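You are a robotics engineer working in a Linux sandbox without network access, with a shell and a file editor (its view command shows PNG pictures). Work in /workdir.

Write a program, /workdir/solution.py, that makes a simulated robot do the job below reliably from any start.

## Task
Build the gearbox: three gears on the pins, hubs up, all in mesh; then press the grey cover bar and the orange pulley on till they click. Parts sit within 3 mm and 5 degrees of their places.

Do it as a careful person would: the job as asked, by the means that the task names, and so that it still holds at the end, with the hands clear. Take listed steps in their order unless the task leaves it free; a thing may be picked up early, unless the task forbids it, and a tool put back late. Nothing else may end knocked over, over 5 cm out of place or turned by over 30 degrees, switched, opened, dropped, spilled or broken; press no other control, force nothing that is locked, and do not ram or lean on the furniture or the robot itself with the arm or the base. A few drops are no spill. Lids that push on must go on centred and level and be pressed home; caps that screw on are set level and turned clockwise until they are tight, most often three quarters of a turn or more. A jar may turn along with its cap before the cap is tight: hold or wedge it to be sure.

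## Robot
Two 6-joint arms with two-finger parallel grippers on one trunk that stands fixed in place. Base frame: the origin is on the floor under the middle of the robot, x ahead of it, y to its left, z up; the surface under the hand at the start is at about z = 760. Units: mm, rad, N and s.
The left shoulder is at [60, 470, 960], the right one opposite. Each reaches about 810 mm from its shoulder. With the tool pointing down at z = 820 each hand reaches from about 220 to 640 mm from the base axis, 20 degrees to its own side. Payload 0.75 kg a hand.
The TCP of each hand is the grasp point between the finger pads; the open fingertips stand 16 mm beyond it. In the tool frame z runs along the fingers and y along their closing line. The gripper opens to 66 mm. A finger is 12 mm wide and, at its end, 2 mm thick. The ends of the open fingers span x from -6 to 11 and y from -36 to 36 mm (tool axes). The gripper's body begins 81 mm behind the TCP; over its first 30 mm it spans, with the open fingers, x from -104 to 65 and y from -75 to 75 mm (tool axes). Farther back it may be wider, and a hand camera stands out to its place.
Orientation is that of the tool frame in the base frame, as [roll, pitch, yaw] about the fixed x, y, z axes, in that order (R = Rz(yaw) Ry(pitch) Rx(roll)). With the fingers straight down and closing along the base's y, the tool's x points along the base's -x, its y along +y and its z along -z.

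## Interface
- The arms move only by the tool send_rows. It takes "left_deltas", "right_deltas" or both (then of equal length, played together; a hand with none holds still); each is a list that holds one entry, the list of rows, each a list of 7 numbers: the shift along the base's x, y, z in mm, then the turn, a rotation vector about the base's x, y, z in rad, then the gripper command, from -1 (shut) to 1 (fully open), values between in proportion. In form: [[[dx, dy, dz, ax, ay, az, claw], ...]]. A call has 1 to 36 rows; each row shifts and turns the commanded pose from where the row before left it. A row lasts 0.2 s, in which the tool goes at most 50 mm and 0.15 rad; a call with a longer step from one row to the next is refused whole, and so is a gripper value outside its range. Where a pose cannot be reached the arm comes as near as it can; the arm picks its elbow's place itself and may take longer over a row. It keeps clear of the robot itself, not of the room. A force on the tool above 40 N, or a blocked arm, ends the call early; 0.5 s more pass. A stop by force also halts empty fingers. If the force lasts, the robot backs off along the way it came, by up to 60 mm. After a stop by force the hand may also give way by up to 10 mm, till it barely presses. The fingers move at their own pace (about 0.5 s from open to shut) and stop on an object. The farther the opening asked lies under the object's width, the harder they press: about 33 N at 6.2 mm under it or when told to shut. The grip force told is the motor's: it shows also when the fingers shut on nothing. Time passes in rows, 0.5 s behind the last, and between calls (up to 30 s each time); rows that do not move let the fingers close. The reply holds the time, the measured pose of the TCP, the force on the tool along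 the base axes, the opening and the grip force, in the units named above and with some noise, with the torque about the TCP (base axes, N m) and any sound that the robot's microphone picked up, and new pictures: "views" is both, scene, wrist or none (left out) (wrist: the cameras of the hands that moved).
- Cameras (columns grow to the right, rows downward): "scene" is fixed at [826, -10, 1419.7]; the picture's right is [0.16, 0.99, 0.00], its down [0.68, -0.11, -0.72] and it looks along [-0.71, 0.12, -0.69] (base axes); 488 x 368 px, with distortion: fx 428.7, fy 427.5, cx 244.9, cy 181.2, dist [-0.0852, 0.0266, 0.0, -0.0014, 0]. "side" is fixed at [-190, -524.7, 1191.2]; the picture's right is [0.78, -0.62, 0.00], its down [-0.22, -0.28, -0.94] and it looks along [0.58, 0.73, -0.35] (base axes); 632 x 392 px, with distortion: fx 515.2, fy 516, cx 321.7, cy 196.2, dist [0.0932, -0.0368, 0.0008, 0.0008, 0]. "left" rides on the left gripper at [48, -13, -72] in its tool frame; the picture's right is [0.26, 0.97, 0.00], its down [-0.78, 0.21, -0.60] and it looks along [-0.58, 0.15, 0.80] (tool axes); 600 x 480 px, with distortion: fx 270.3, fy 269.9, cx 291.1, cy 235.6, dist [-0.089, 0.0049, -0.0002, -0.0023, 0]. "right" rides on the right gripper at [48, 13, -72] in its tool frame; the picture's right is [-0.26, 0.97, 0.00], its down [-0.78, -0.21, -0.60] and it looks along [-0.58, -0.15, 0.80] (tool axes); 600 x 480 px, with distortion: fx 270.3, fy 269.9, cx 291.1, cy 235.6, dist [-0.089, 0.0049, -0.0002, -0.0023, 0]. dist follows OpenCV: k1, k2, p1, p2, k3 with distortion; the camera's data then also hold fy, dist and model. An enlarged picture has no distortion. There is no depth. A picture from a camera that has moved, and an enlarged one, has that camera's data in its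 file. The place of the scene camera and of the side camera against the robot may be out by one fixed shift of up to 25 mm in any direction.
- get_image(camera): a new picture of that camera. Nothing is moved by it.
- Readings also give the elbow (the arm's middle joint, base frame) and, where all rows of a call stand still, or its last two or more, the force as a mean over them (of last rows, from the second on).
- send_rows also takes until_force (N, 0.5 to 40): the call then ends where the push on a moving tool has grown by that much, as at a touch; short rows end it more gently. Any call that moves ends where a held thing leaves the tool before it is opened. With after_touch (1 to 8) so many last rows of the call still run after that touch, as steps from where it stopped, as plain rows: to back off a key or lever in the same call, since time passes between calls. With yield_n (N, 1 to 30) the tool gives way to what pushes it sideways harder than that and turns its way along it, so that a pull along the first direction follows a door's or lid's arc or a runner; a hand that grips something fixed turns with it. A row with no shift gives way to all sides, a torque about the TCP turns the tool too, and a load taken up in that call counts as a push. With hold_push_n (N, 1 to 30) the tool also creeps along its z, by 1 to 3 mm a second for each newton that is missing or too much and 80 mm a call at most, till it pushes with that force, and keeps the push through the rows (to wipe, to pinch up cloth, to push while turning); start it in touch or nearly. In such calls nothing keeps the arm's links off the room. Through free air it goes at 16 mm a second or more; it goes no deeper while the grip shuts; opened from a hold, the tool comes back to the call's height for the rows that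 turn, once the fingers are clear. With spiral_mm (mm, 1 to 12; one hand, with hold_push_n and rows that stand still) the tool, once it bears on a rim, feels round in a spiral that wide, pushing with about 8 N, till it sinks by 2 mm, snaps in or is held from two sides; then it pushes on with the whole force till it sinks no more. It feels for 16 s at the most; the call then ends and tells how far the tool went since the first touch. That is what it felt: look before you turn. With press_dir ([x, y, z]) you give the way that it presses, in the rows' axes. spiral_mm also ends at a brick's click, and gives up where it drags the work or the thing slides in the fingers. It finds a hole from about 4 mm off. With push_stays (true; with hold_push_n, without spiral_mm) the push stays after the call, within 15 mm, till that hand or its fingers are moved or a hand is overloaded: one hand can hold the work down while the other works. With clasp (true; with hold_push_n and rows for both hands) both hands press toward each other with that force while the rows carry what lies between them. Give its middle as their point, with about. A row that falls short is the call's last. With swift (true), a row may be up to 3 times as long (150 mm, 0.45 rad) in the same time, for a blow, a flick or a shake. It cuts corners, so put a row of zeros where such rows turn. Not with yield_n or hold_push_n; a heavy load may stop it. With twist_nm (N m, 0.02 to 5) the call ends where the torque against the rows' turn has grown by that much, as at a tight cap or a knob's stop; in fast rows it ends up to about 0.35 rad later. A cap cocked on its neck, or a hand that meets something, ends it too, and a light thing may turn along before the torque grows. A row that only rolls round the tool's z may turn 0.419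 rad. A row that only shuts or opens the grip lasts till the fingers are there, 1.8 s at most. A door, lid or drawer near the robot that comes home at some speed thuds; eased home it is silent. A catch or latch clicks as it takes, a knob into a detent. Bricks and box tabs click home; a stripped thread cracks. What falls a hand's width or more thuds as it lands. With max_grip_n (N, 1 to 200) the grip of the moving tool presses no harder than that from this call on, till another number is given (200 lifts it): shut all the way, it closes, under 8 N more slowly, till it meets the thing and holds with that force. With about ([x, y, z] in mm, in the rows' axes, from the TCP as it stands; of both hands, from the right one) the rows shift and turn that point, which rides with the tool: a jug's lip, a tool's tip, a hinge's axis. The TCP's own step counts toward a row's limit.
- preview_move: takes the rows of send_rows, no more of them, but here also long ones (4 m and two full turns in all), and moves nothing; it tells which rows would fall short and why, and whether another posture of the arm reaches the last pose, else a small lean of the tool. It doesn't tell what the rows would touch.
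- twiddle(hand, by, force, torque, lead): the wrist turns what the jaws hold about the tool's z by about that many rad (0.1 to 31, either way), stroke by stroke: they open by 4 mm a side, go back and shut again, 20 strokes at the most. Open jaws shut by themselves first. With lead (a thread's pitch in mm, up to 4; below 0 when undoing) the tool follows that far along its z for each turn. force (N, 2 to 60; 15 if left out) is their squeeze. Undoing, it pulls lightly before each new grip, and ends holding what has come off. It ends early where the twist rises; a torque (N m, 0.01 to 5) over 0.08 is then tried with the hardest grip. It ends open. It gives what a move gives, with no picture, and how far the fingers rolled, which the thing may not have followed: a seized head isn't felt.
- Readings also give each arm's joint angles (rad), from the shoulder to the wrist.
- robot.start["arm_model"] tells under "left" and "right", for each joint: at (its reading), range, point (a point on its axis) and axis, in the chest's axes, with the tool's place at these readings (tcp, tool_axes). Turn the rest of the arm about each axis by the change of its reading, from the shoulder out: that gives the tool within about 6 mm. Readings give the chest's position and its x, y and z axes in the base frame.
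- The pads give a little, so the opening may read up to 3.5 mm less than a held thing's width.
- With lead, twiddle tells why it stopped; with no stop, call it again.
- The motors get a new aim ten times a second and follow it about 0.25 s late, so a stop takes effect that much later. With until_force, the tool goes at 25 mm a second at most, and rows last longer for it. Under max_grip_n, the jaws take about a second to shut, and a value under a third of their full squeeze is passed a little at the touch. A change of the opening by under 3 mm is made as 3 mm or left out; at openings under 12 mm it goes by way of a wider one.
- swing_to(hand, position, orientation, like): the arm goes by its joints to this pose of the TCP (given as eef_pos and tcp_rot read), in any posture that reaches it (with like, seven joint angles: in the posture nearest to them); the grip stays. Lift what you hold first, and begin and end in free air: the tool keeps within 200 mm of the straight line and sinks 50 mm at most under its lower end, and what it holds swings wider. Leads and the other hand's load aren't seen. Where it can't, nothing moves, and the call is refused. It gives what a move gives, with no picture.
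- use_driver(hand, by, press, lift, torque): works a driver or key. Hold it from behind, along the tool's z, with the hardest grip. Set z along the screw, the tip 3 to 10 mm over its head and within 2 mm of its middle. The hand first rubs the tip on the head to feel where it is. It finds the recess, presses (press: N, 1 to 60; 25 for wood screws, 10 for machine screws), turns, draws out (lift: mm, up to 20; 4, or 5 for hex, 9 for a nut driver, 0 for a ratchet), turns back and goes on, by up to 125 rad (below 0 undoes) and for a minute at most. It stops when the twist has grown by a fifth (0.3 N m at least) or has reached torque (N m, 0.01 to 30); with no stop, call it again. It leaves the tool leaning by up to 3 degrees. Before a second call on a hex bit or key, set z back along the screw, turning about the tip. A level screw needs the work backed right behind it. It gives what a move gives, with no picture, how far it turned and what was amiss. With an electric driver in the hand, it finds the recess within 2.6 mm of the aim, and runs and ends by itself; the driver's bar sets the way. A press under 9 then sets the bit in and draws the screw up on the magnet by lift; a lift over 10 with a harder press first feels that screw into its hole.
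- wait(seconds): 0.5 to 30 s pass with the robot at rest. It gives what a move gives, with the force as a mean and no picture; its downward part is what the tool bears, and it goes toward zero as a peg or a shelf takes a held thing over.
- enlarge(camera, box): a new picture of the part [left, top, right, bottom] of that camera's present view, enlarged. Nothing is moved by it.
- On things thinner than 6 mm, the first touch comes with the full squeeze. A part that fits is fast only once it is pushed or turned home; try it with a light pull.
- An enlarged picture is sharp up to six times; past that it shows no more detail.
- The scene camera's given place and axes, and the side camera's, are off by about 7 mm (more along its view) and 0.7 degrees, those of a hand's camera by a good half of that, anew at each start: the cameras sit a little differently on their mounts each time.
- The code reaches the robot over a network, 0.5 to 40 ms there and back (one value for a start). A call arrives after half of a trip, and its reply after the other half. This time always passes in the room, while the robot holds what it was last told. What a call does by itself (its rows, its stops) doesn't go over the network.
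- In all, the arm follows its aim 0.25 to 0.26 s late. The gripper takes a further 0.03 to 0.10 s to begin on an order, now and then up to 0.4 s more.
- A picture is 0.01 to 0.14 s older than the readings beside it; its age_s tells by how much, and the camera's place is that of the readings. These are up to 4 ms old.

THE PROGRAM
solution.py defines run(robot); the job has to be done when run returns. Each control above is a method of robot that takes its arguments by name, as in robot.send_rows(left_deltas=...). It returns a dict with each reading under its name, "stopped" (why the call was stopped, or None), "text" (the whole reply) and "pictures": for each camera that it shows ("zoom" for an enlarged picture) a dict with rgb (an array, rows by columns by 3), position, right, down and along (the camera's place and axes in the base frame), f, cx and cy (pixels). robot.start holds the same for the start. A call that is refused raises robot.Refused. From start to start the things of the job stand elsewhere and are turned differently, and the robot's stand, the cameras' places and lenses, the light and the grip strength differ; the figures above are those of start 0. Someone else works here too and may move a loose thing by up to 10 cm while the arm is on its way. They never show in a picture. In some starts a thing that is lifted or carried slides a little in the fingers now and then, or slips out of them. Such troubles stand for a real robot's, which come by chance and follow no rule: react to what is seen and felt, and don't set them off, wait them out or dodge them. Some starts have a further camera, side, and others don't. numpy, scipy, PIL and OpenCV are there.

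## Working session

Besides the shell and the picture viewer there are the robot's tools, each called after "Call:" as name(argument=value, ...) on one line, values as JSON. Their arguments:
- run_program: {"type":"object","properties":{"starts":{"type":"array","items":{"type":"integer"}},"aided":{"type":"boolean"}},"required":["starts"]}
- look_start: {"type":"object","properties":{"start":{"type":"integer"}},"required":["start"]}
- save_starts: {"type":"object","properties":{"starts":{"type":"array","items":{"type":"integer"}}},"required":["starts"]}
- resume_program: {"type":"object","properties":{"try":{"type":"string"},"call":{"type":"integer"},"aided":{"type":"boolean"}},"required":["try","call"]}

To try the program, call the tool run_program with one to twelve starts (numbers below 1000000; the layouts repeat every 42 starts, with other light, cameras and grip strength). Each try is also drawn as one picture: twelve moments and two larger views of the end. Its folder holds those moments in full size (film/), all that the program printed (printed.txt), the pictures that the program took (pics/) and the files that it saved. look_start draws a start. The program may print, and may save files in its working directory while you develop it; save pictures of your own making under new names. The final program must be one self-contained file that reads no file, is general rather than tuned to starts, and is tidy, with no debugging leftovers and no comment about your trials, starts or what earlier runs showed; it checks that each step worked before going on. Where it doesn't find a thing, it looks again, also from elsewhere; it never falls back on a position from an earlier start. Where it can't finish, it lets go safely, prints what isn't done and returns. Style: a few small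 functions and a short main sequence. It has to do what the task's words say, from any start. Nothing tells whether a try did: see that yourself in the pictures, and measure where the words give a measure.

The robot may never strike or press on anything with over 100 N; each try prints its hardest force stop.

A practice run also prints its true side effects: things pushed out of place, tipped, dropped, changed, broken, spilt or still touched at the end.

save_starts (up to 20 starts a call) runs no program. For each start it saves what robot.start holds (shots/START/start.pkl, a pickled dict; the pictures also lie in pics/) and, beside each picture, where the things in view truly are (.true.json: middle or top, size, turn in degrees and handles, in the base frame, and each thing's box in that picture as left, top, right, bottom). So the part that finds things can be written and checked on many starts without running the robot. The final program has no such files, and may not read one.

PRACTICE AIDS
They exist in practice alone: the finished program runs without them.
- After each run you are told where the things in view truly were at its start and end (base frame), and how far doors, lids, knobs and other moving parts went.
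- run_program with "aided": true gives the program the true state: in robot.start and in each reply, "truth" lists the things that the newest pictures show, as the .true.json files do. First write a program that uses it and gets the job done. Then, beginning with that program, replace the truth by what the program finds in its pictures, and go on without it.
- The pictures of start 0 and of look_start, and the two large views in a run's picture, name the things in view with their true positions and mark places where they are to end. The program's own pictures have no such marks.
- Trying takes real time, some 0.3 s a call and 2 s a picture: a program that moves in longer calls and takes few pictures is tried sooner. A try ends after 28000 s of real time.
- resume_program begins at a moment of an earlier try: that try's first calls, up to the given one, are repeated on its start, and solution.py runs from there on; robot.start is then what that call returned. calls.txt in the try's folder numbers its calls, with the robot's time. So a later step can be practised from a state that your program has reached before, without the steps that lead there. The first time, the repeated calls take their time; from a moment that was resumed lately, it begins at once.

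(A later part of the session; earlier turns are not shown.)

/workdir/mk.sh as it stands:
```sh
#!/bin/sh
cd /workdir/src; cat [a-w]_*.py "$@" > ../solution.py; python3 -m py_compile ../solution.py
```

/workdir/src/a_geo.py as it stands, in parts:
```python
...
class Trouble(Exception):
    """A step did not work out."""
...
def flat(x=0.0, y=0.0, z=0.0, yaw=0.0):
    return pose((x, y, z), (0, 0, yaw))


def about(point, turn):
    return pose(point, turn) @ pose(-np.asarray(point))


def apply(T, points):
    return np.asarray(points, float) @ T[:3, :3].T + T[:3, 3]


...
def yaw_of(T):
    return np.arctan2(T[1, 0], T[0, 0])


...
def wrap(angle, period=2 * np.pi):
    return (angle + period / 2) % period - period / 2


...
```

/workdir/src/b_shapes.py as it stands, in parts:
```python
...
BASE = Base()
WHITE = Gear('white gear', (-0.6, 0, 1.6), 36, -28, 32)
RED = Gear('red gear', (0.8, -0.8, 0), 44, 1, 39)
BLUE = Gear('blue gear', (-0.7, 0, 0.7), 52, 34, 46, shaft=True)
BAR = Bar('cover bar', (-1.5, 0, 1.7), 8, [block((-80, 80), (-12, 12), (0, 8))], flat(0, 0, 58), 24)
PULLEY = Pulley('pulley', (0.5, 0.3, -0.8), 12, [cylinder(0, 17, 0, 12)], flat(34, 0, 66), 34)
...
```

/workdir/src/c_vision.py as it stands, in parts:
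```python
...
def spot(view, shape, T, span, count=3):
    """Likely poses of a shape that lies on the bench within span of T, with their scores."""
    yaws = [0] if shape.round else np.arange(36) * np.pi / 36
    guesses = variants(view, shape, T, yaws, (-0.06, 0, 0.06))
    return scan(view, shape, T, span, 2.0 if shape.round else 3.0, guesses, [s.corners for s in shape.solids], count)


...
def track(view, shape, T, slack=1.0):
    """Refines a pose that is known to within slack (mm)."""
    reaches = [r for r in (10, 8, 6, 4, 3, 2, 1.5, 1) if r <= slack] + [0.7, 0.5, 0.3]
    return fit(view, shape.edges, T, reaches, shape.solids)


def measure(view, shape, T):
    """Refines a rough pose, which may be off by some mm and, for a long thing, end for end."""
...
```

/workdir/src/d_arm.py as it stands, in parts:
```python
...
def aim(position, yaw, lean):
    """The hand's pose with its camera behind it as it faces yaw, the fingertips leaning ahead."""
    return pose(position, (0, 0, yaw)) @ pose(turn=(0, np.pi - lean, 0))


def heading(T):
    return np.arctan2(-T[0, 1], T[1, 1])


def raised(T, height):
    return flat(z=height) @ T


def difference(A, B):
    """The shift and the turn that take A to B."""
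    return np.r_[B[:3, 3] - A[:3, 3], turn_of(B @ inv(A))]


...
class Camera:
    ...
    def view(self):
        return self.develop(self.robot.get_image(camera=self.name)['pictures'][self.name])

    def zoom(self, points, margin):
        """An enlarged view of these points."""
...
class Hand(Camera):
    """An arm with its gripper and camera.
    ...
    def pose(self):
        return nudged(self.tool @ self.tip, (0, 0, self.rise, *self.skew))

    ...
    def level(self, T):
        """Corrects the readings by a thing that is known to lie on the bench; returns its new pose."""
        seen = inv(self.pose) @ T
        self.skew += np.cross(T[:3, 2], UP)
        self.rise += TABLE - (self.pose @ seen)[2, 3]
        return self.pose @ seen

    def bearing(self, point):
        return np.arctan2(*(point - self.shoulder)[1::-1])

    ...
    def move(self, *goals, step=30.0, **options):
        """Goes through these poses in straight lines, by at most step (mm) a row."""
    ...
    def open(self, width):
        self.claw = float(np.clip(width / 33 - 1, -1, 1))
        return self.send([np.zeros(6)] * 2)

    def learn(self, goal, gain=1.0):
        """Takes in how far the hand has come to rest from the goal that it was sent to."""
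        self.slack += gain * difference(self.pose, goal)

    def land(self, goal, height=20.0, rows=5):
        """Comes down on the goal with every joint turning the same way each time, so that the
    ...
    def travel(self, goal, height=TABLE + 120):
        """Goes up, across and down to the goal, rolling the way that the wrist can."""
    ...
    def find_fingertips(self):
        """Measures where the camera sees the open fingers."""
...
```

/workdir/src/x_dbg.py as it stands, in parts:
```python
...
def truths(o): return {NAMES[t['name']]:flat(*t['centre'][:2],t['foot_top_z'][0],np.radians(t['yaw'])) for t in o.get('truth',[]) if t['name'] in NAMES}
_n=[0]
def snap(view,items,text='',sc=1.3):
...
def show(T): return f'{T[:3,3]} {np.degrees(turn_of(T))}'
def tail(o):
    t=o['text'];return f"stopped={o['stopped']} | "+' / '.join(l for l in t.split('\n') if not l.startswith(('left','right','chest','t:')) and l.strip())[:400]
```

```bash
cd /workdir && cat runs/013_start0/printed.txt | cut -c1-200; ls runs/013_start0 | head -100 | tr '\n' ' '; cat m.py; head -50 runs/013_start0/calls.txt
```

```text
fingers 0.9772727272727273 [ 7.8  -0.49 13.86]
seen 0.7289360761642456 1.0 [ 281.23 -150.62  760.16] [-0.68  0.94 42.43]
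25 moved [ 0.68 -0.9   0.39] [ 0.06 -0.13 42.3 ] 0.991304347826087
   err [ -3.33   1.48 -31.84] [-1.28 -0.14  0.16] [0.5 1.4 2.1]
8 moved [ 0.45 -0.51 -0.23] [-0.14  0.06 42.19] 1.0
   err [-1.05  1.53 -8.6 ] [ 0.05 -0.13 -0.49] [-0.5  0.   2.6]
0 moved [-0.72  0.29 -0.27] [-0.04 -0.01 42.52] 0.9942196531791907
   err [-0.78 -0.92 -0.17] [-0.09 -0.19 -0.22] [0.2 1.5 2.6]
shut 11.9 33.1 stopped=None | 
held 0.8703703703703703 [-0.45 -0.22  0.78] [-0.16 -0.09  0.48] 11.9
base 0.6010928961748634 [348.26  -2.1  758.48] [  -1.01    0.65 -104.95]
hover [ 0.55 -1.9  33.14] [-0.11  0.26]
hover [ 0.23  1.7  35.53] [-0.17 -0.2 ]
hover [-0.38  0.84 35.12] [-0.14  0.38]
3 IN  [-0.59  0.19 28.99] [ 0.12 -0.07] [2.1 6.3 2.2]
3 out [ 0.49  0.59 31.87] [ 0.03 -1.09] [-1.  -1.7  4.8]
3 out [-0.2   1.46 31.2 ] [-0.03 -0.76] [3.9 4.9 7.5]
3 out [-2.13 -1.6  31.53] [-0.23  1.14] [2.4 4.8 6.8]
3 out [-0.78  0.19 31.91] [0.15 1.1 ] [1.9 3.6 4.7]
3 out [ 1.29  1.69 31.73] [ 0.32 -0.5 ] [-0.8 -0.2  5.6]
3 out [ 0.55 -2.73 31.67] [-0.16  0.07] [2.5 3.3 6.9]
3 out [-0.24  1.4  31.85] [0.2  0.33] [3.  4.4 6.7]
3 out [-1.2  -2.95 31.86] [0.07 0.01] [3.  5.5 8.2]
3 out [-0.85  1.26 33.13] [-0.04  2.51] [-1.6 -2.8  5.4]
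8 out [ 0.82  1.29 33.78] [0.56 0.44] [2.9 7.1 8.3]
8 out [ 0.3  -1.26 33.69] [ 0.07 -0.95] [1.4 2.7 9.7]
8 out [-0.04  0.84 33.86] [-0.19 -0.73] [2.7 4.9 9.5]
8 out [ 0.25 -1.36 33.59] [-0.24 -0.95] [-0.1  1.1  6.3]
8 out [ 0.28  0.15 33.65] [ 0.09 -0.12] [2.8 5.7 7.6]
8 out [-0.4  -0.58 33.49] [-0.13 -0.54] [1.1 3.4 7.8]
8 out [-0.2  -0.56 33.49] [-0.18  0.01] [1.2 3.4 4.5]
8 out [-0.44  1.92 33.96] [-0.16  0.47] [0.7 3.1 6.4]
8 out [ 0.01  2.19 34.05] [-0.04  0.15] [2.9 6.  6.3]
8 out [ 0.65 -1.74 33.59] [ 0.27 -0.83] [0.1 1.3 4.4]
20 out [-0.93 -1.21 34.4 ] [-0.07 -0.07] [2.3 2.4 2.2]
20 out [-0.92 -0.37 34.53] [-0.01  0.23] [0.4 1.7 3.2]
20 out [-0.05 -0.74 33.58] [-0.25 -0.26] [2.  3.4 6. ]
20 out [ 0.04  0.18 33.6 ] [0.18 0.25] [2.9 5.5 6.2]
20 out [ 0.11 -0.21 33.51] [ 0.01 -0.11] [0.9 2.1 4.7]
20 out [-1.2  -0.26 33.64] [0.09 0.1 ] [3.7 7.6 6.9]
20 out [-0.67  0.95 33.94] [-0.32  0.19] [-3.5 -5.3  4.7]
20 out [-0.45 -0.89 33.53] [-0.26 -0.5 ] [1.8 4.2 9.4]
20 out [ 0.39 -2.04 33.41] [ 0.19 -0.43] [4.8 6.8 7.5]
20 out [ 0.5   0.02 33.32] [-0.27  0.18] [1.8 4.  6. ]
calls.txt d000.jpg d001.jpg d002.jpg d003.jpg d004.jpg d005.jpg d006.jpg d007.jpg d008.jpg d009.jpg d010.jpg d011.jpg d012.jpg d013.jpg d014.jpg d015.jpg d016.jpg d017.jpg d018.jpg d019.jpg d020.jpg d021.jpg d022.jpg d023.jpg d024.jpg d025.jpg d026.jpg d027.jpg d028.jpg d029.jpg d030.jpg d031.jpg d032.jpg d033.jpg d034.jpg d035.jpg d036.jpg d037.jpg d038.jpg d039.jpg d040.jpg d041.jpg d042.jpg d043.jpg d044.jpg d045.jpg d046.jpg d047.jpg d048.jpg d049.jpg d050.jpg d051.jpg d052.jpg d053.jpg d054.jpg d055.jpg d056.jpg d057.jpg d058.jpg d059.jpg d060.jpg d061.jpg d062.jpg d063.jpg d064.jpg d065.jpg d066.jpg d067.jpg d068.jpg d069.jpg d070.jpg d071.jpg d072.jpg d073.jpg film film.png pics printed.txt solution.py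 import sys,cv2,numpy as np
out=sys.argv[1]; cols=int(sys.argv[2]); fs=sys.argv[3:]
ims=[cv2.imread(f) for f in fs]
H=max(i.shape[0] for i in ims);W=max(i.shape[1] for i in ims)
L=[]
for f,i in zip(fs,ims):
    c=np.zeros((H,W,3),np.uint8); c[:i.shape[0],:i.shape[1]]=i
    cv2.putText(c,f.split('/')[-1],(5,15),0,0.5,(0,255,255),1); L.append(c)
while len(L)%cols: L.append(L[0]*0)
cv2.imwrite(out,np.vstack([np.hstack(L[i:i+cols]) for i in range(0,len(L),cols)]))
1 2.2 s send_rows
2 5.5 s send_rows
3 5.6 s enlarge
4 5.7 s get_image
5 5.7 s enlarge
6 7.1 s send_rows
7 10.0 s send_rows
8 10.1 s enlarge
9 12.8 s send_rows
10 12.9 s enlarge
11 15.7 s send_rows
12 15.7 s enlarge
13 17.3 s send_rows
14 18.6 s send_rows
15 18.7 s enlarge
16 21.4 s send_rows
17 21.4 s get_image
18 22.6 s send_rows
19 22.6 s enlarge
20 22.8 s enlarge
21 25.5 s send_rows
22 25.6 s enlarge
23 25.7 s enlarge
24 28.5 s send_rows
25 28.5 s enlarge
26 28.6 s enlarge
27 31.4 s send_rows
28 31.5 s enlarge
29 31.6 s enlarge
30 34.0 s send_rows
31 34.0 s enlarge
32 34.1 s enlarge
33 36.5 s send_rows
34 36.5 s enlarge
35 36.6 s enlarge
36 39.0 s send_rows
37 39.1 s enlarge
38 39.2 s enlarge
39 41.6 s send_rows
40 41.6 s enlarge
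41 41.7 s enlarge
42 44.1 s send_rows
43 44.1 s enlarge
44 44.2 s enlarge
45 46.6 s send_rows
46 46.7 s enlarge
47 46.8 s enlarge
48 49.2 s send_rows
49 49.2 s enlarge
50 49.3 s enlarge
```

```bash
cd /workdir && python3 m.py v/a.png 3 runs/013_start0/d0{14,15,16,17,32,33,34,35,60,61}.jpg && python3 -c "
import cv2;i=cv2.imread('v/a.png');print(i.shape);cv2.imwrite('v/a.png',cv2.resize(i,None,fx=.75,fy=.75,interpolation=cv2.INTER_AREA))"
```

```text
(2492, 2340, 3)
```

View /workdir/v/a.png

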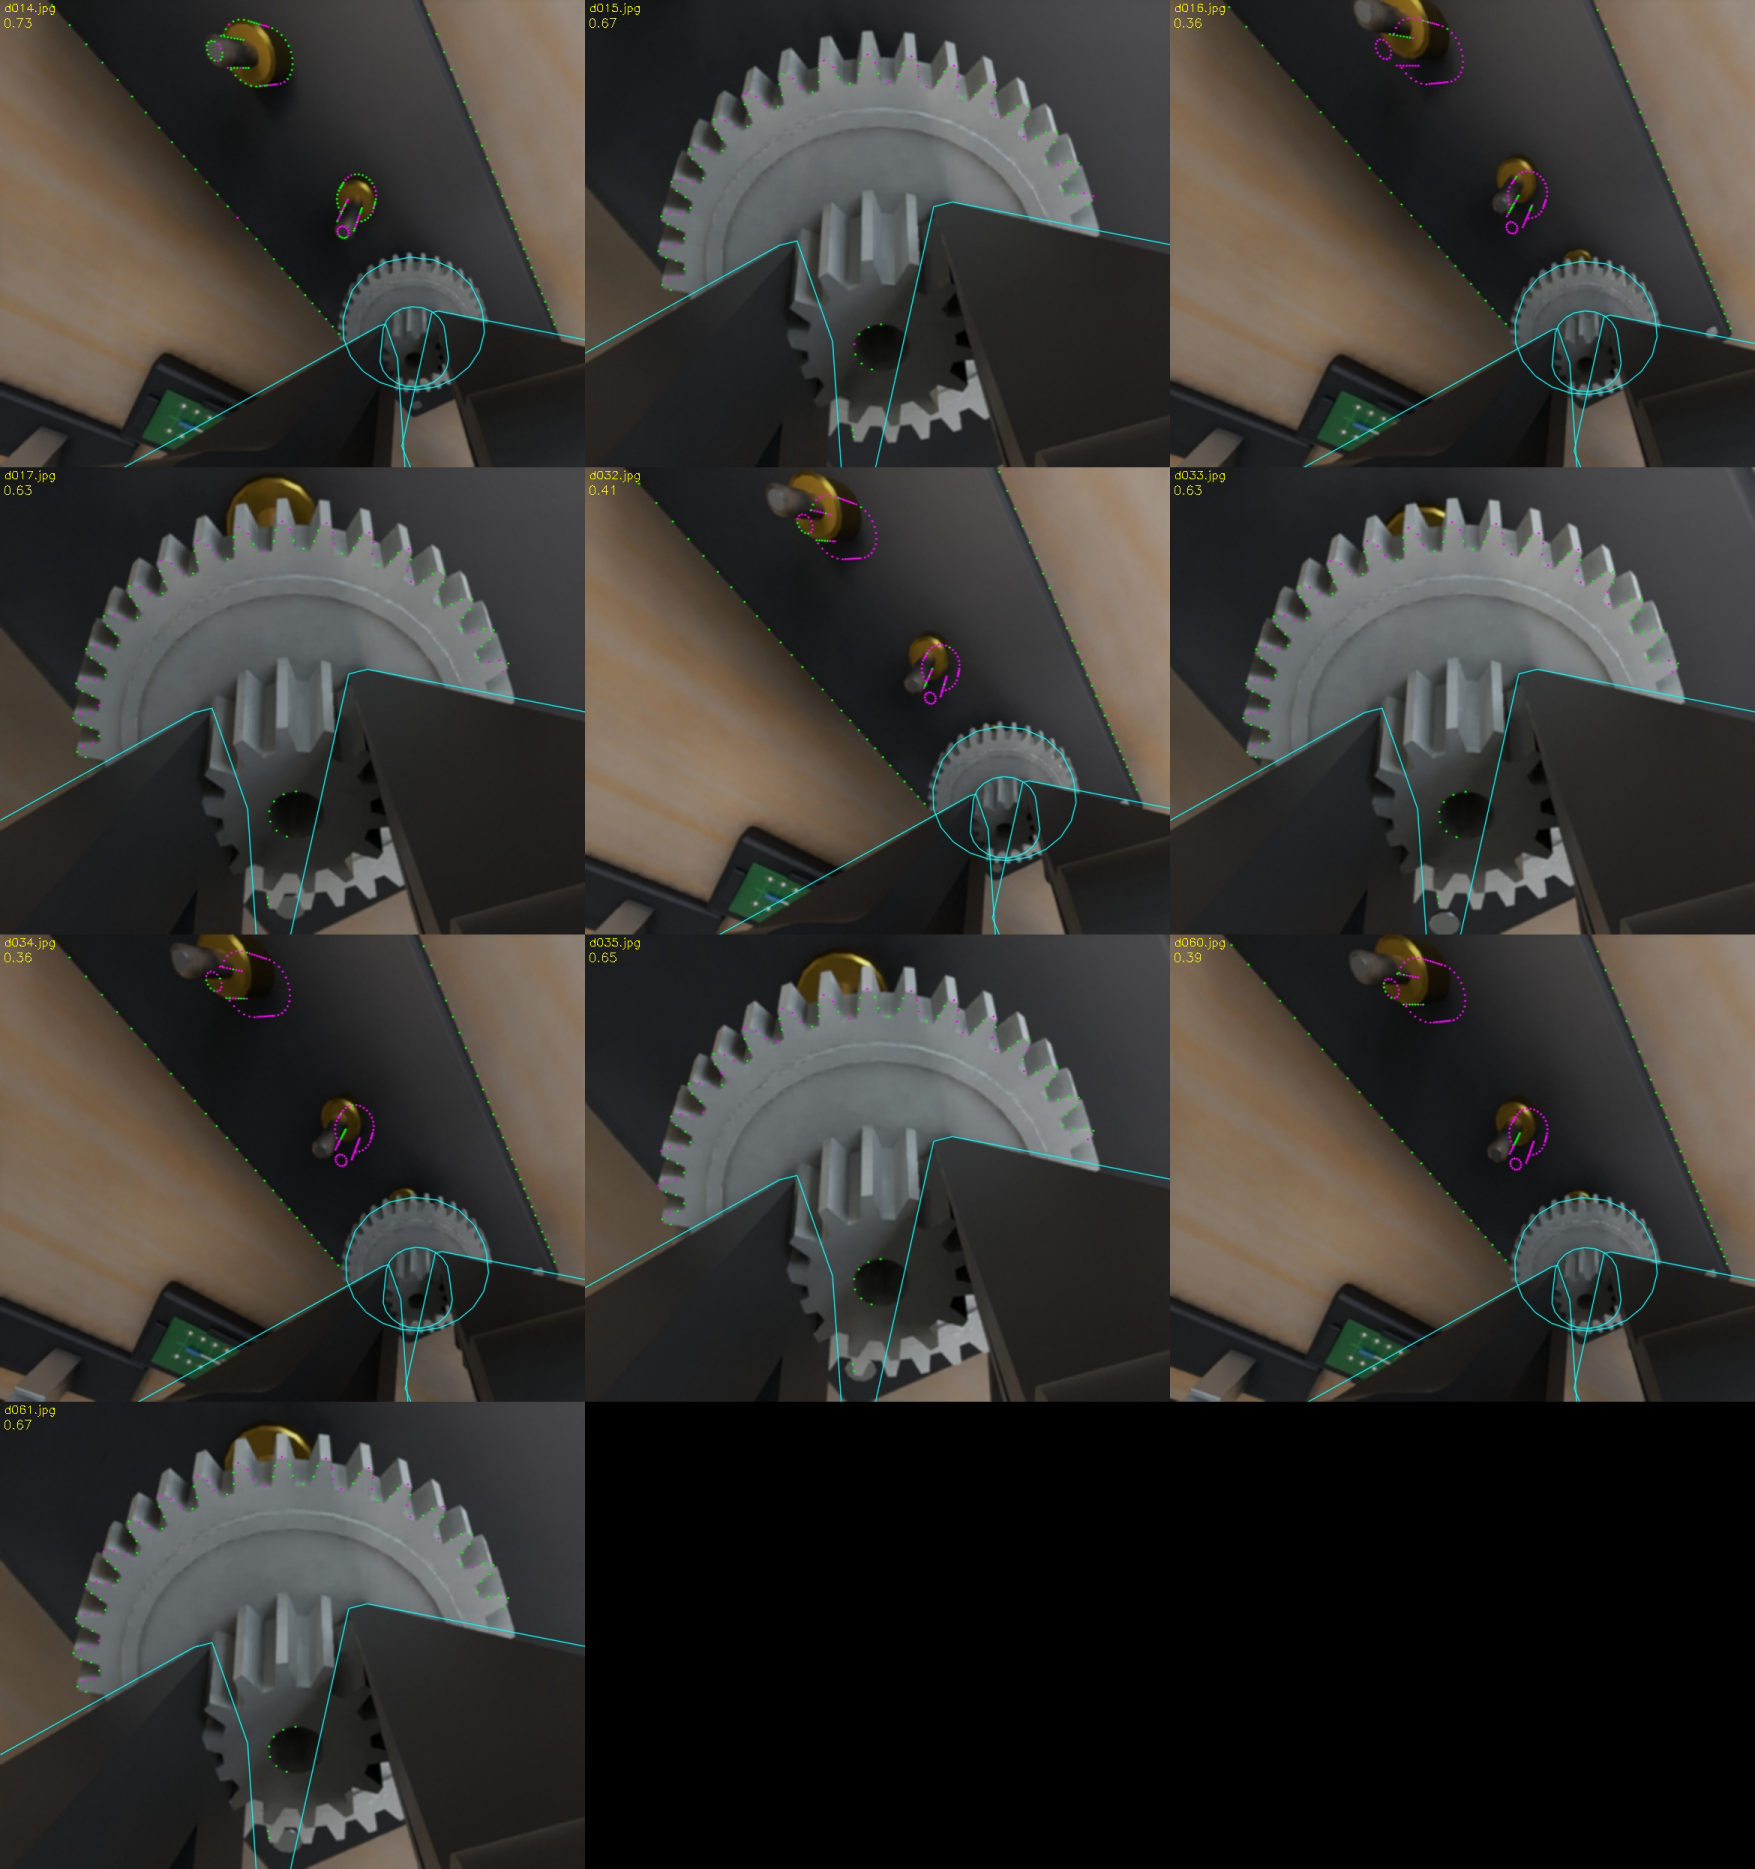

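```bash
cd /workdir && cat dev/kin.py dev/reach.py dev/dbg.py; python3 -c "
import pickle,numpy as np
s=pickle.load(open('shots/0/start.pkl','rb'))
for k,v in s['arm_model']['right'].items():print(k,np.array(v).round(3).tolist())
"; cat shots/0/pics/*scene.true.json | head -c 2500
```

```text
import numpy as np, pickle, cv2
from scipy.spatial.transform import Rotation as Rot
J6=[0,1,3,4,5,6]
def rv(w): return cv2.Rodrigues(np.asarray(w,float))[0]
def logr(R): return Rot.from_matrix(R).as_rotvec()
def pose(R,p):
    T=np.eye(4);T[:3,:3]=R;T[:3,3]=p;return T
def toolR(yaw,lean):
    return rv([0,0,yaw])@rv([0,-lean,0])@np.diag([-1.,1,-1])
class Kin:
    def __init__(s,st,h):
        m=st['arm_model'][h];c=np.array([0,0,960.])
        s.at=np.array(m['at'])[J6];s.pt=np.array(m['point'])[J6]+c;s.ax=np.array(m['axis'])[J6]
        s.ax/=np.linalg.norm(s.ax,axis=1)[:,None]
        s.rng=np.array(m['range'])[J6]
        s.T0=pose(Rot.from_matrix(np.array(m['tool_axes']).T).as_matrix(),np.array(m['tcp'])+c)
    def fk(s,q,jac=False):
        T=np.eye(4);A=[];P=[]
        for a,p,d in zip(s.ax,s.pt,q-s.at):
            A.append(T[:3,:3]@a);P.append(T[:3,:3]@p+T[:3,3])
            R=rv(a*d);T=T@pose(R,p-R@p)
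        T=T@s.T0
        if not jac:return T
        A=np.array(A);return T,np.vstack([np.cross(A,T[:3,3]-np.array(P)).T,A.T])
    def ik(s,G,q):
        q=q.copy()
        for i in range(60):
            T,J=s.fk(q,True)
            e=np.r_[G[:3,3]-T[:3,3],200*logr(G[:3,:3]@T[:3,:3].T)];J[3:]*=200
            if np.abs(e).max()<1e-3:break
            d=np.linalg.solve(J.T@J+4*np.eye(6),J.T@e);q+=d/max(1,np.abs(d).max()/.3)
        return q
def readT(o,h): return pose(Rot.from_euler('xyz',o[h+'_tcp_rot']).as_matrix(),o[h+'_eef_pos'])
import json,glob,numpy as np
def truth(s):
    T={}
    for f in glob.glob(f'shots/{s}/pics/*.true.json'):
        for t in json.load(open(f))['things']:T[t['name']]=t
    return T
def need(p,sg,lim=578,dirn=None):
    S=np.array([60,470*sg,960]);d=(p-S)[:2];d=d/np.linalg.norm(d)
    if dirn is not None:d=dirn*np.sign(dirn@d)
    for l in range(0,61):
        a=np.radians(l);w=p+216*np.r_[-d*np.sin(a),np.cos(a)]
        if np.linalg.norm(w-S)<lim:return l
    return 99
if __name__=='__main__':
  for s in range(40):
    T=truth(s);b=np.array(T['gearbox base']['centre']);a=np.radians(T['gearbox base']['yaw']);u=np.array([np.cos(a),np.sin(a),0]);out=[]
    for n,x,z in[('white gear',-28,75),('red gear',1,75),('blue gear',34,78),('cover bar',0,75),('pulley',34,88)]:
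        p=b*[1,1,0]+u*x+[0,0,760+z];c=np.array(T[n]['centre'])+[0,0,5]
        dn=u[:2] if n=='cover bar' else None
        out.append(n[0]+' '+' '.join(f"{'L' if sg>0 else 'R'}{need(c,sg):2d}/{need(p,sg,dirn=dn):2d}" for sg in(1,-1)))
    print(f'{s:2d}',' | '.join(out), 'dyaw',int((T['cover bar']['yaw']-T['gearbox base']['yaw']+180)%360-180))
import json,pickle,glob,time,sys
exec(open('/workdir/src/a_geo.py').read());exec(open('/workdir/src/b_shapes.py').read());exec(open('/workdir/src/c_vision.py').read())
np.set_printoptions(suppress=True,linewidth=200,precision=2)
NAMES={'gearbox base':BASE,'white gear':WHITE,'red gear':RED,'blue gear':BLUE,'cover bar':BAR,'pulley':PULLEY}
def loadpic(f):
    c=json.load(open(f.replace('.png','.json')));c['rgb']=cv2.imread(f)[:,:,::-1];return c
def truth(s):
    T={}
    for f in glob.glob(f'/workdir/shots/{s}/pics/*.true.json'):
        for t in json.load(open(f))['things']:
            if t['name'] in NAMES:T[NAMES[t['name']]]=flat(*t['centre'][:2],760,np.radians(t['yaw']))
    return T
def draw(view,items,sc=1.5,text=''):
    im=cv2.resize(view.image[:,:,::-1].clip(0,255).astype(np.uint8),None,fx=sc,fy=sc,interpolation=cv2.INTER_CUBIC)
    def P(p):return tuple(int(x) for x in ((np.clip(p,-3000,3000)+.5)*sc-.5)*16)
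    for T,sol in view.blockers:
        for s in sol:cv2.polylines(im,[cv2.convexHull(np.array([P(p) for p in view.pixels(apply(T,s.corners))]))],True,(255,255,0),1,cv2.LINE_AA,4)
    for sh,T in items:
        eye=apply(inv(T),view.eye);E=sh.edges(eye);E=E[view.shows(apply(T,E[:,:3]))&~hidden(eye,E[:,:3],[(np.eye(4),sh.solids)],-.1)]
        if len(E)==0:continue
        pl,w=match(view,T,E,.3);W=apply(T,E[:,:3]);ok=(np.abs((pl*(W-view.eye)).sum(1))<.12+.7*view.grain(T[:3,3]))&(w>.3)
        for p,o in zip(view.pixels(W),ok):cv2.circle(im,P(p),14,(0,255,0) if o else (255,0,255),-1,cv2.LINE_AA,4)
    cv2.putText(im,text,(4,16),0,.55,(0,255,255),1)
    return im
def sheet(ims,cols,f='/workdir/v/a.png'):
    H=max(i.shape[0] for i in ims);W=max(i.shape[1] for i in ims);L=[np.pad(i,((0,H-i.shape[0]),(0,W-i.shape[1]),(0,0))) for i in ims]
    while len(L)%cols:L.append(L[0]*0)
    cv2.imwrite(f,np.vstack([np.hstack(L[i:i+cols]) for i in range(0,len(L),cols)]))
at [0.937, 0.434, 0.0, 1.235, 0.002, 1.496, 0.928]
range [[-3.054, 3.054], [-1.815, 1.222], [0.0, 0.0], [0.035, 3.107], [-3.054, 3.054], [-1.833, 2.199], [-3.054, 3.054]]
point [[60.0, -470.0, -48.1], [60.0, -470.0, 0.0], [60.0, -470.0, 0.0], [166.7, -324.8, 247.1], [284.5, -164.3, 227.5], [343.4, -84.1, 217.8], [341.8, -86.0, 113.0]]
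axis [[0.0, 0.0, 1.0], [-0.806, 0.592, 0.0], [0.0, 0.0, 0.0], [-0.806, 0.592, 0.0], [0.589, 0.802, -0.098], [-0.806, 0.592, 0.002], [-0.015, -0.018, -1.0]]
{"time_s": 0.0, "things": [{"name": "gearbox base", "centre": [349.0, 6.0, 794.0], "size": [166.0, 70.0, 68.0], "yaw": -108.0, "tilt": 0, "foot_top_z": [760.0, 828.0], "box": [154, 235, 252, 284]}, {"name": "white gear", "centre": [283.0, -140.0, 768.0], "size": [35.0, 35.0, 16.0], "yaw": 37.0, "tilt": 0, "foot_top_z": [760.0, 776.0], "box": [115, 236, 136, 253]}, {"name": "red gear", "centre": [411.0, 170.0, 768.0], "size": [43.0, 43.0, 16.0], "yaw": 39.0, "tilt": 0, "foot_top_z": [760.0, 776.0], "box": [287, 268, 312, 292]}, {"name": "blue gear", "centre": [408.0, 276.0, 776.0], "size": [51.0, 51.0, 33.0], "yaw": 179.0, "tilt": 0, "foot_top_z": [760.0, 793.0], "box": [339, 257, 370, 284]}, {"name": "cover bar", "centre": [255.0, 77.0, 764.0], "size": [160.0, 24.0, 8.0], "yaw": -92.0, "tilt": 0, "foot_top_z": [760.0, 768.0], "box": [195, 211, 275, 230]}, {"name": "pulley", "centre": [433.0, -122.0, 766.0], "size": [34.0, 34.0, 12.0], "yaw": 89.0, "tilt": 0, "foot_top_z": [760.0, 772.0], "box": [122, 301, 144, 323]}, {"name": "green practice board", "centre": [495.0, 15.0, 774.0], "size": [60.0, 40.0, 5.0], "yaw": -90.0, "tilt": 0, "foot_top_z": [772.0, 777.0], "box": [199, 319, 239, 348]}, {"name": "steel board holder", "centre": [495.0, 15.0, 767.0], "size": [80.0, 60.0, 15.0], "yaw": -90.0, "tilt": 0, "foot_top_z": [760.0, 775.0], "box": [192, 314, 246, 357]}, {"name": "soldering iron", "centre": [561.0, -105.0, 799.0], "size": [173.0, 18.0, 18.0], "yaw": -90.0, "tilt": 7, "foot_top_z": [789.0, 809.0], "box": [134, 369, 200, 373]}, {"name": "soldering iron rest", "centre": [560.0, -90.0, 783.0], "size": [150.0, 55.0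, 47.0], "yaw": -90.0, "tilt": 0, "foot_top_z": [760.0, 807.0], "box": [106, 359, 203, 373]}, {"name": "tester contact spring", "centre": [521.0, 232.0, 785.0], "moves": "slides", "axis": [-1.0, 0.07, 0.0], "now": -0.0, "shut_open": [0.0, 2.0], "box": [351, 321, 358, 326]}, {"name": "first bay contact spring", "centre": [576.0, 80.0, 791.0], "moves": "slides", "axis": [-1.0, -0.03, 0.0], "now": -0.0, "shut_open": [0.0, 2.0], "box": [266, 368, 272, 373]}, {"name": "test button", "centre": [526.0, 188.0, 780.0], "handles": [[526.0, 188.0, 782.0]], "moves": "slides", "axis": [0.0, 0.0, -1.0], "now": -0.0, "shut_open": [0.0, 2.0], "box": [321, 327, 337, 337]}, {"name": "yellow battery tester", "centre": [545.0, 205.0, 774.0], "size": [85.0, 75.0, 29.0], "yaw": -94.0, "tilt": 0, "foot_top_z": [760.0, 789.0], "box": [310, 319, 375, 371]}, {"name": Traceback (most recent call last):
  File "<string>", line 4, in <module>
    for k,v in s['arm_model']['right'].items():print(k,np.array(v).round(3).tolist())
                                                       ~~~~~~~~~~~~~~~~~^^^
numpy._core._exceptions._UFuncOutputCastingError: Cannot cast ufunc 'multiply' output from dtype('float64') to dtype('bool') with casting rule 'same_kind'
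```

View /workdir/start0/pics/000_scene.png

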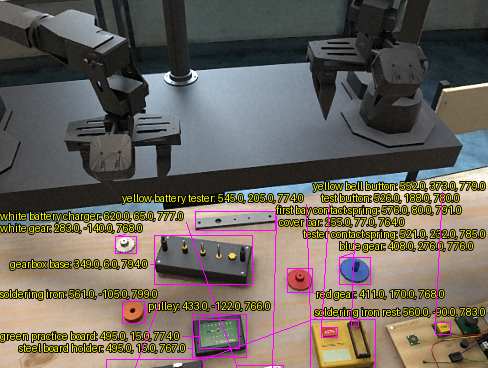

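```bash
cd /workdir && cat > src/x_exp4.py <<'EOF'
def pick(hand,sh,T,lean):
    yaw=hand.bearing(T[:3,3]);zt=sh.face+1.5+5*np.sin(lean) if sh.teeth else 1.5+5*np.sin(lean)
    def grasp(T):
        y=yaw if sh.round else yaw_of(T)+(np.pi if abs(wrap(yaw_of(T)-yaw))>np.pi/2 else 0)
        return aim(T[:3,3]+[0,0,zt],y,lean)
    hand.travel(grasp(T)@pose((0,0,-90)))
    if hand.width<60:hand.open(66)
    print('fingers',hand.find_fingertips(),hand.tip[:3,3])
    v=hand.view();sc,T=spot(v,sh,T,60,1)[0]
    v=hand.zoom(apply(T,sh.corners),10);T,q=measure(v,sh,T);snap(v,[(sh,T)],f'{q:.2f}');print('seen',sh.name,round(sc,2),round(q,2),show(T))
    T=hand.level(T);hand.open(sh.grip+16)
    for h in (25,8,0,0):
        G=raised(grasp(T),h);hand.land(G,15)
        v=hand.zoom(apply(T,sh.corners),6);T2,q=track(v,sh,T,2)
        if q<.7:T2,q=max((T2,q),measure(v,sh,T) if sh.round else track(v,sh,T,4),key=lambda r:r[1])
        snap(v,[(sh,T2)],f'{q:.2f}');T=hand.level(T2)
        hand.learn(G,1 if h else .6);e=inv(grasp(T))@hand.pose;print(h,round(q,2),'   err',show(e),hand.force)
        if h==0 and abs(e[0,3])<1.2 and abs(e[2,3])<1 and abs(e[1,3])<2.5:break
    o=hand.open(0);print('shut',hand.width,o[hand.name+'_gripper_force'],tail(o))
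    held=inv(hand.pose)@T;held[1,3]=0
    hand.move(raised(G,40),step=10)
    v=hand.zoom(apply(hand.pose@held,sh.corners),5);T2,q=measure(v,sh,hand.pose@held) if sh.round else track(v,sh,hand.pose@held,3);snap(v,[(sh,T2)],f'{q:.2f}')
    print('held',q,show(inv(held)@inv(hand.pose)@T2),hand.width)
    hand.load,hand.held=sh,inv(hand.pose)@T2
def rad(hand,B,rel):return flat(yaw=yaw_of(B)-hand.bearing(B[:3,3]))[:3,:3]@rel[:3,3]
def look(hand,B,on,slack=1.5,tag=''):
    sh=hand.load;v=hand.zoom(apply(B,BASE.corners),3);v.blockers+=[(B@s.seat,s.solids) for s in on]
    B2,qb=track(v,BASE,B,slack)
    if qb<.6:B2,qb=max([(B2,qb)]+[track(v,BASE,B@flat(x),4) for x in(-8,-4,0,4,8)],key=lambda r:r[1])
    snap(v,[(BASE,B2)],f'{qb:.2f} {tag}')
    v=hand.zoom(apply(hand.pose@hand.held,sh.corners),3);v.blockers=v.blockers[:1];T,q=track(v,sh,hand.pose@hand.held,1)
    if q<.5:T,q=max((T,q),measure(v,sh,hand.pose@hand.held) if sh.round else track(v,sh,hand.pose@hand.held,4),key=lambda r:r[1])
    snap(v,[(sh,T)],f'{q:.2f}')
    d=inv(hand.held)@inv(hand.pose)@T;hand.held=inv(hand.pose)@T;dB=inv(B)@B2
    B=hand.level(B2);rel=inv(B@sh.seat)@hand.pose@hand.held
    print(f'{tag:6s} #{_n[0]-2} q {qb:.2f} {q:.2f} dB {norm(dB[:2,3]):.1f} slid {norm(d[:3,3]):.1f} rel',rad(hand,B,rel).round(1),np.degrees(rel[:2,2]).round(1),f'yaw {np.degrees(yaw_of(rel)):.1f} F',hand.force)
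    return B,rel
def place(hand,B,on):
    sh=hand.load;top={WHITE:64,RED:64,BLUE:64,BAR:79,PULLEY:79}[sh];seat=sh.seat[2,3]
    def goal(B,z):
        S=B@sh.seat@flat(z=z-seat)
        G=S@inv(hand.held)
        if sh.round:G=about(S[:3,3],(0,0,wrap(hand.bearing(S[:3,3])-heading(G))))@G
        return G
    hand.travel(goal(B,100)@pose((25,0,-20)))
    v=hand.view();v.blockers+=[(B@s.seat,s.solids) for s in on];B2,q=max((track(v,BASE,B@flat(x),s) for s in(10,4) for x in(-6,0,6)),key=lambda r:r[1]);snap(v,[(BASE,B2)],f'{q:.2f}');print('base',q,show(B2));B=hand.level(B2)
    hand.move(goal(B,top+15));B,rel=look(hand,B,on,4,'above')
    for i in range(2):
        G=goal(B,top+5);hand.land(G);B,rel=look(hand,B,on,tag='hover');hand.learn(G,1/max(i,1))
    entry=68 if sh is BAR else top
    for i in range(14):
        G=goal(B,entry-5);hand.land(G,top-entry+20,5);B,rel=look(hand,B,on,tag='land');z=rel[2,3]+seat
        if z<entry-2:break
        d=difference(hand.pose,goal(B,entry-5));hand.move(raised(G,20),raised(G,20))
        hand.slack[:2]+=.5*d[:2];hand.slack[3:]+=.5*d[3:]
    else:raise Trouble('no entry')
    for dz in ([8,0,-3] if sh.teeth else [0,-4,-8,-12]):
        o=hand.move(raised(G,seat+dz-(entry-5)),step=4);B,rel=look(hand,B,on,tag=f'down{dz}');print(tail(o)) if len(tail(o))>16 else 0
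    o=hand.open(sh.grip+8);print(tail(o));T=hand.pose@hand.held;hand.load=None
    hand.move(raised(G,30),step=10)
    hand.travel(raised(G,30)@pose((25,0,-20)))
    v=hand.zoom(apply(T,sh.corners),10);T,q=measure(v,sh,T) if sh.round else track(v,sh,T,3);snap(v,[(sh,T)],f'{q:.2f} placed');print('placed',q,show(inv(B@sh.seat)@T))
    return B
def run(robot):
    L,R=Hand(robot,'left'),Hand(robot,'right');tr=truths(robot.start)
    park={L:aim((260,350,980),-.5,0),R:aim((260,-350,980),.5,0)}
    on=[];last=None;B=tr[BASE];L.travel(park[L])
    try:
      for sh,h,lean in((WHITE,R,.1),(RED,L,.15),(BLUE,L,.15),(BAR,R,.1),(PULLEY,R,.1)):
        if last and last is not h:last.travel(park[last])
        pick(h,sh,tr[sh],lean);B=place(h,B,on);on.append(sh);last=h
      last.travel(park[last])
    except Trouble as e:print(e)
EOF
./mk.sh x_dbg.py x_exp4.py
```

```text
(no output)
```

Call:
run_program(starts=[0], aided=true)

```text
start 0: the program ran to its end; ended at 300 s after 290 calls; force stops 0; side effects: none; picture: runs/014_start0/film.png
truly, at the start (base frame, mm): gearbox base middle [349.0, 6.0, 794.0], turned -108.0 degrees; white gear middle [283.0, -140.0, 768.0], turned 37.0 degrees; red gear middle [411.0, 170.0, 768.0], turned 39.0 degrees; blue gear middle [408.0, 276.0, 776.0], turned 179.0 degrees; cover bar middle [255.0, 77.0, 764.0], turned -92.0 degrees; pulley middle [433.0, -122.0, 766.0], turned 89.0 degrees; green practice board middle [495.0, 15.0, 774.0], turned -90.0 degrees; steel board holder middle [495.0, 15.0, 767.0], turned -90.0 degrees; soldering iron middle [561.0, -105.0, 799.0], turned -90.0 degrees; soldering iron rest middle [560.0, -90.0, 783.0], turned -90.0 degrees; tester contact spring middle [521.0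, 232.0, 785.0], slid to -0.0 (shut 0.0, open 2.0); first bay contact spring middle [576.0, 80.0, 791.0], slid to -0.0 (shut 0.0, open 2.0); test button middle [526.0, 188.0, 780.0], slid to -0.0 (shut 0.0, open 2.0); yellow battery tester middle [545.0, 205.0, 774.0], turned -94.0 degrees; white battery charger middle [620.0, 65.0, 777.0], turned -88.0 degrees; yellow bell button middle [552.0, 373.0, 779.0], slid to -0.0 (shut 0.0, open 2.0)
truly, at the end (base frame, mm): gearbox base middle [332.0, 35.0, 794.0], turned -115.0 degrees; white gear middle [344.0, 61.0, 800.0], turned 33.0 degrees; red gear middle [348.0, 11.0, 798.0], turned -10.0 degrees; blue gear middle [367.0, -48.0, 776.0], turned 139.0 degrees; cover bar middle [330.0, -7.0, 806.0], turned -76.0 degrees; pulley middle [347.0, -119.0, 766.0], turned 94.0 degrees; tester contact spring middle [521.0, 232.0, 785.0], slid to -0.0 (shut 0.0, open 2.0); yellow bell button middle [552.0, 373.0, 779.0], slid to -0.0 (shut 0.0, open 2.0); empty white reel middle [435.0, -545.0, 772.0], turned -70.0 degrees; servo dial middle [552.0, 420.0, 790.0], turned to 0.0 degrees (shut 0.0, open 180.0); motor switch middle [543.0, 469.0, 782.0], slid to 0.0 (shut 0.0, open 12.0); test button middle [526.0, 188.0, 780.0], slid to -0.0 (shut 0.0, open 2.0); board power switch middle [541.0, 507.0, 782.0], slid to 0.0 (shut 0.0, open 12.0); yellow battery tester middle [545.0, 205.0, 774.0], turned -94.0 degrees; experiment board middle [600.0, 410.0, 780.0], turned -87.0 degrees; soldering iron middle [561.0, -105.0, 799.0], turned -90.0 degrees
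truly, parts that move: tester contact spring slides from 0 (shut) to 2 (open) mm: -0 at the start, -0 to -0 on the way, -0 at the end; first bay contact spring slides from 0 (shut) to 2 (open) mm: -0 at the start, -0 to -0 on the way, -0 at the end; test button slides from 0 (shut) to 2 (open) mm: -0 at the start, -0 to -0 on the way, -0 at the end; yellow bell button slides from 0 (shut) to 2 (open) mm: -0 at the start, -0 to -0 on the way, -0 at the end; servo dial turns from 0 (shut) to 180 (open) degrees: 0 at the start, 0 to 0 on the way, 0 at the end; motor switch slides from 0 (shut) to 12 (open) mm: 0 at the start, 0 to 0 on the way, 0 at the end; board power switch slides from 0 (shut) to 12 (open) mm: 0 at the start, 0 to 0 on the way, 0 at the end; yellow propeller turns from 0 (shut) to 360 (open) degrees: -0 at the start, -0 to -0 on the way, -0 at the end
hut 23.2 33.6 stopped=None | 
held 0.9097222222222222 [-1.71  0.1  -0.66] [-0.06  0.27  0.9 ] 23.2
base 0.0 [325.53   2.33 760.  ] [  0.    -0.01 -77.13]
above  #104 q 0.00 0.83 dB 16.2 slid 0.1 rel [ 3.3  7.4 34.4] [ 1.  -0.9] yaw 0.2 F [ -5.6 -10.   -0.3]
hover  #106 q 0.00 0.84 dB 0.0 slid 0.0 rel [ 0.9 -0.7 27.4] [-0.1 -0.3] yaw 0.1 F [0.  0.4 3.3]
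hover  #108 q 0.00 0.82 dB 0.3 slid 0.0 rel [-0.8  0.  25.4] [-0.3  0.1] yaw 0.3 F [1.5 2.  2. ]
land   #110 q 0.16 0.83 dB 22.1 slid 0.1 rel [18.5 15.7  5.8] [ 0.7 -0.2] yaw -1.9 F [-0.1 -0.8  8.5]
down0  #112 q 0.14 0.85 dB 26.1 slid 0.0 rel [36.7 35.6  8.5] [ 0.  -0.2] yaw -0.1 F [-3.4 -0.5 10.6]
down-4 #114 q 0.14 0.81 dB 4.1 slid 0.2 rel [41.5 39.3  8.1] [ 1.9 -0.9] yaw 0.6 F [ 0.6  0.5 15.4]
down-8 #116 q 0.15 0.86 dB 30.1 slid 0.0 rel [61.4 63.9  6.8] [ 1.5 -1. ] yaw 1.9 F [ -5.7 -10.7  16.7]
down-12 #118 q 0.16 0.82 dB 7.7 slid 0.0 rel [68.1 70.3 -0.9] [ 2.6 -1.3] yaw 1.4 F [ 0.6 -0.1 19.2]
stopped=None | 
placed 0.075 [-92.37   0.68 -23.24] [0.2  3.   1.73]
fingers 0.8409090909090909 [ 7.77 -0.5  13.94]
seen pulley 0.77 0.94 [ 430.87 -126.48  754.43] [ 1.07 -0.86 88.96]
25 0.93    err [ -2.81   5.32 -26.05] [-0.32 -1.85 -0.31] [1.5 1.3 1.7]
8 0.92    err [ 1.47  0.49 -7.23] [ 0.05  0.34 -0.04] [0.1 0.1 1.8]
0 0.87    err [-0.4  -5.94 -0.43] [-0.14 -0.35  0.11] [ 0.2 -0.4  2.3]
0 0.93    err [ 3.24 -6.16  0.9 ] [ 0.06  0.45 -0.02] [-3.5 -2.2  4.1]
shut 31.9 33.4 stopped=None | 
held 0.9481481481481482 [ 0.32 -0.34  0.52] [-0.   -0.29 -0.  ] 31.9
base 0.20833333333333334 [339.23 -95.02 760.87] [ -0.39   0.5  -78.43]
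above  #128 q 0.25 0.96 dB 5.2 slid 0.0 rel [ -5.7 -10.3  21.5] [0.4 0.7] yaw 174.0 F [-4.3 -5.1  0.7]
hover  #130 q 0.30 0.96 dB 0.9 slid 0.0 rel [ 2.9 -1.9 21.9] [0.5 0.1] yaw 175.4 F [1.6 1.7 3.3]
hover  #132 q 0.23 0.94 dB 1.1 slid 0.0 rel [-1.5  2.  17.2] [-0.2 -0.7] yaw 175.5 F [1.3 1.  1.9]
land   #134 q 0.23 0.94 dB 1.0 slid 0.0 rel [ 0.7 -0.3  7.6] [-0.1  0.2] yaw 175.1 F [-0.1  1.2  2.1]
down0  #136 q 0.23 0.95 dB 4.1 slid 0.0 rel [ 3.9  2.2 -0.6] [-0.1  0.4] yaw 175.1 F [1.  0.6 2. ]
down-4 #138 q 0.22 0.94 dB 10.8 slid 0.0 rel [ 12.2   9.5 -11.4] [-0.1  0.7] yaw 175.1 F [1.2 0.8 3.4]
down-8 #140 q 0.23 0.93 dB 6.6 slid 0.0 rel [ 19.1   8.8 -22. ] [0.1 1.3] yaw 178.0 F [-0.4  0.8  1.7]
down-12 #142 q 0.12 0.96 dB 4.7 slid 0.0 rel [ 19.7   9.4 -25.5] [-0.8  1.6] yaw 178.3 F [ 6.2  6.4 -1.8]
stopped=None | 
placed 0.044444444444444446 [-28.35  11.24 -42.65] [ -1.63   2.28 178.25]
```

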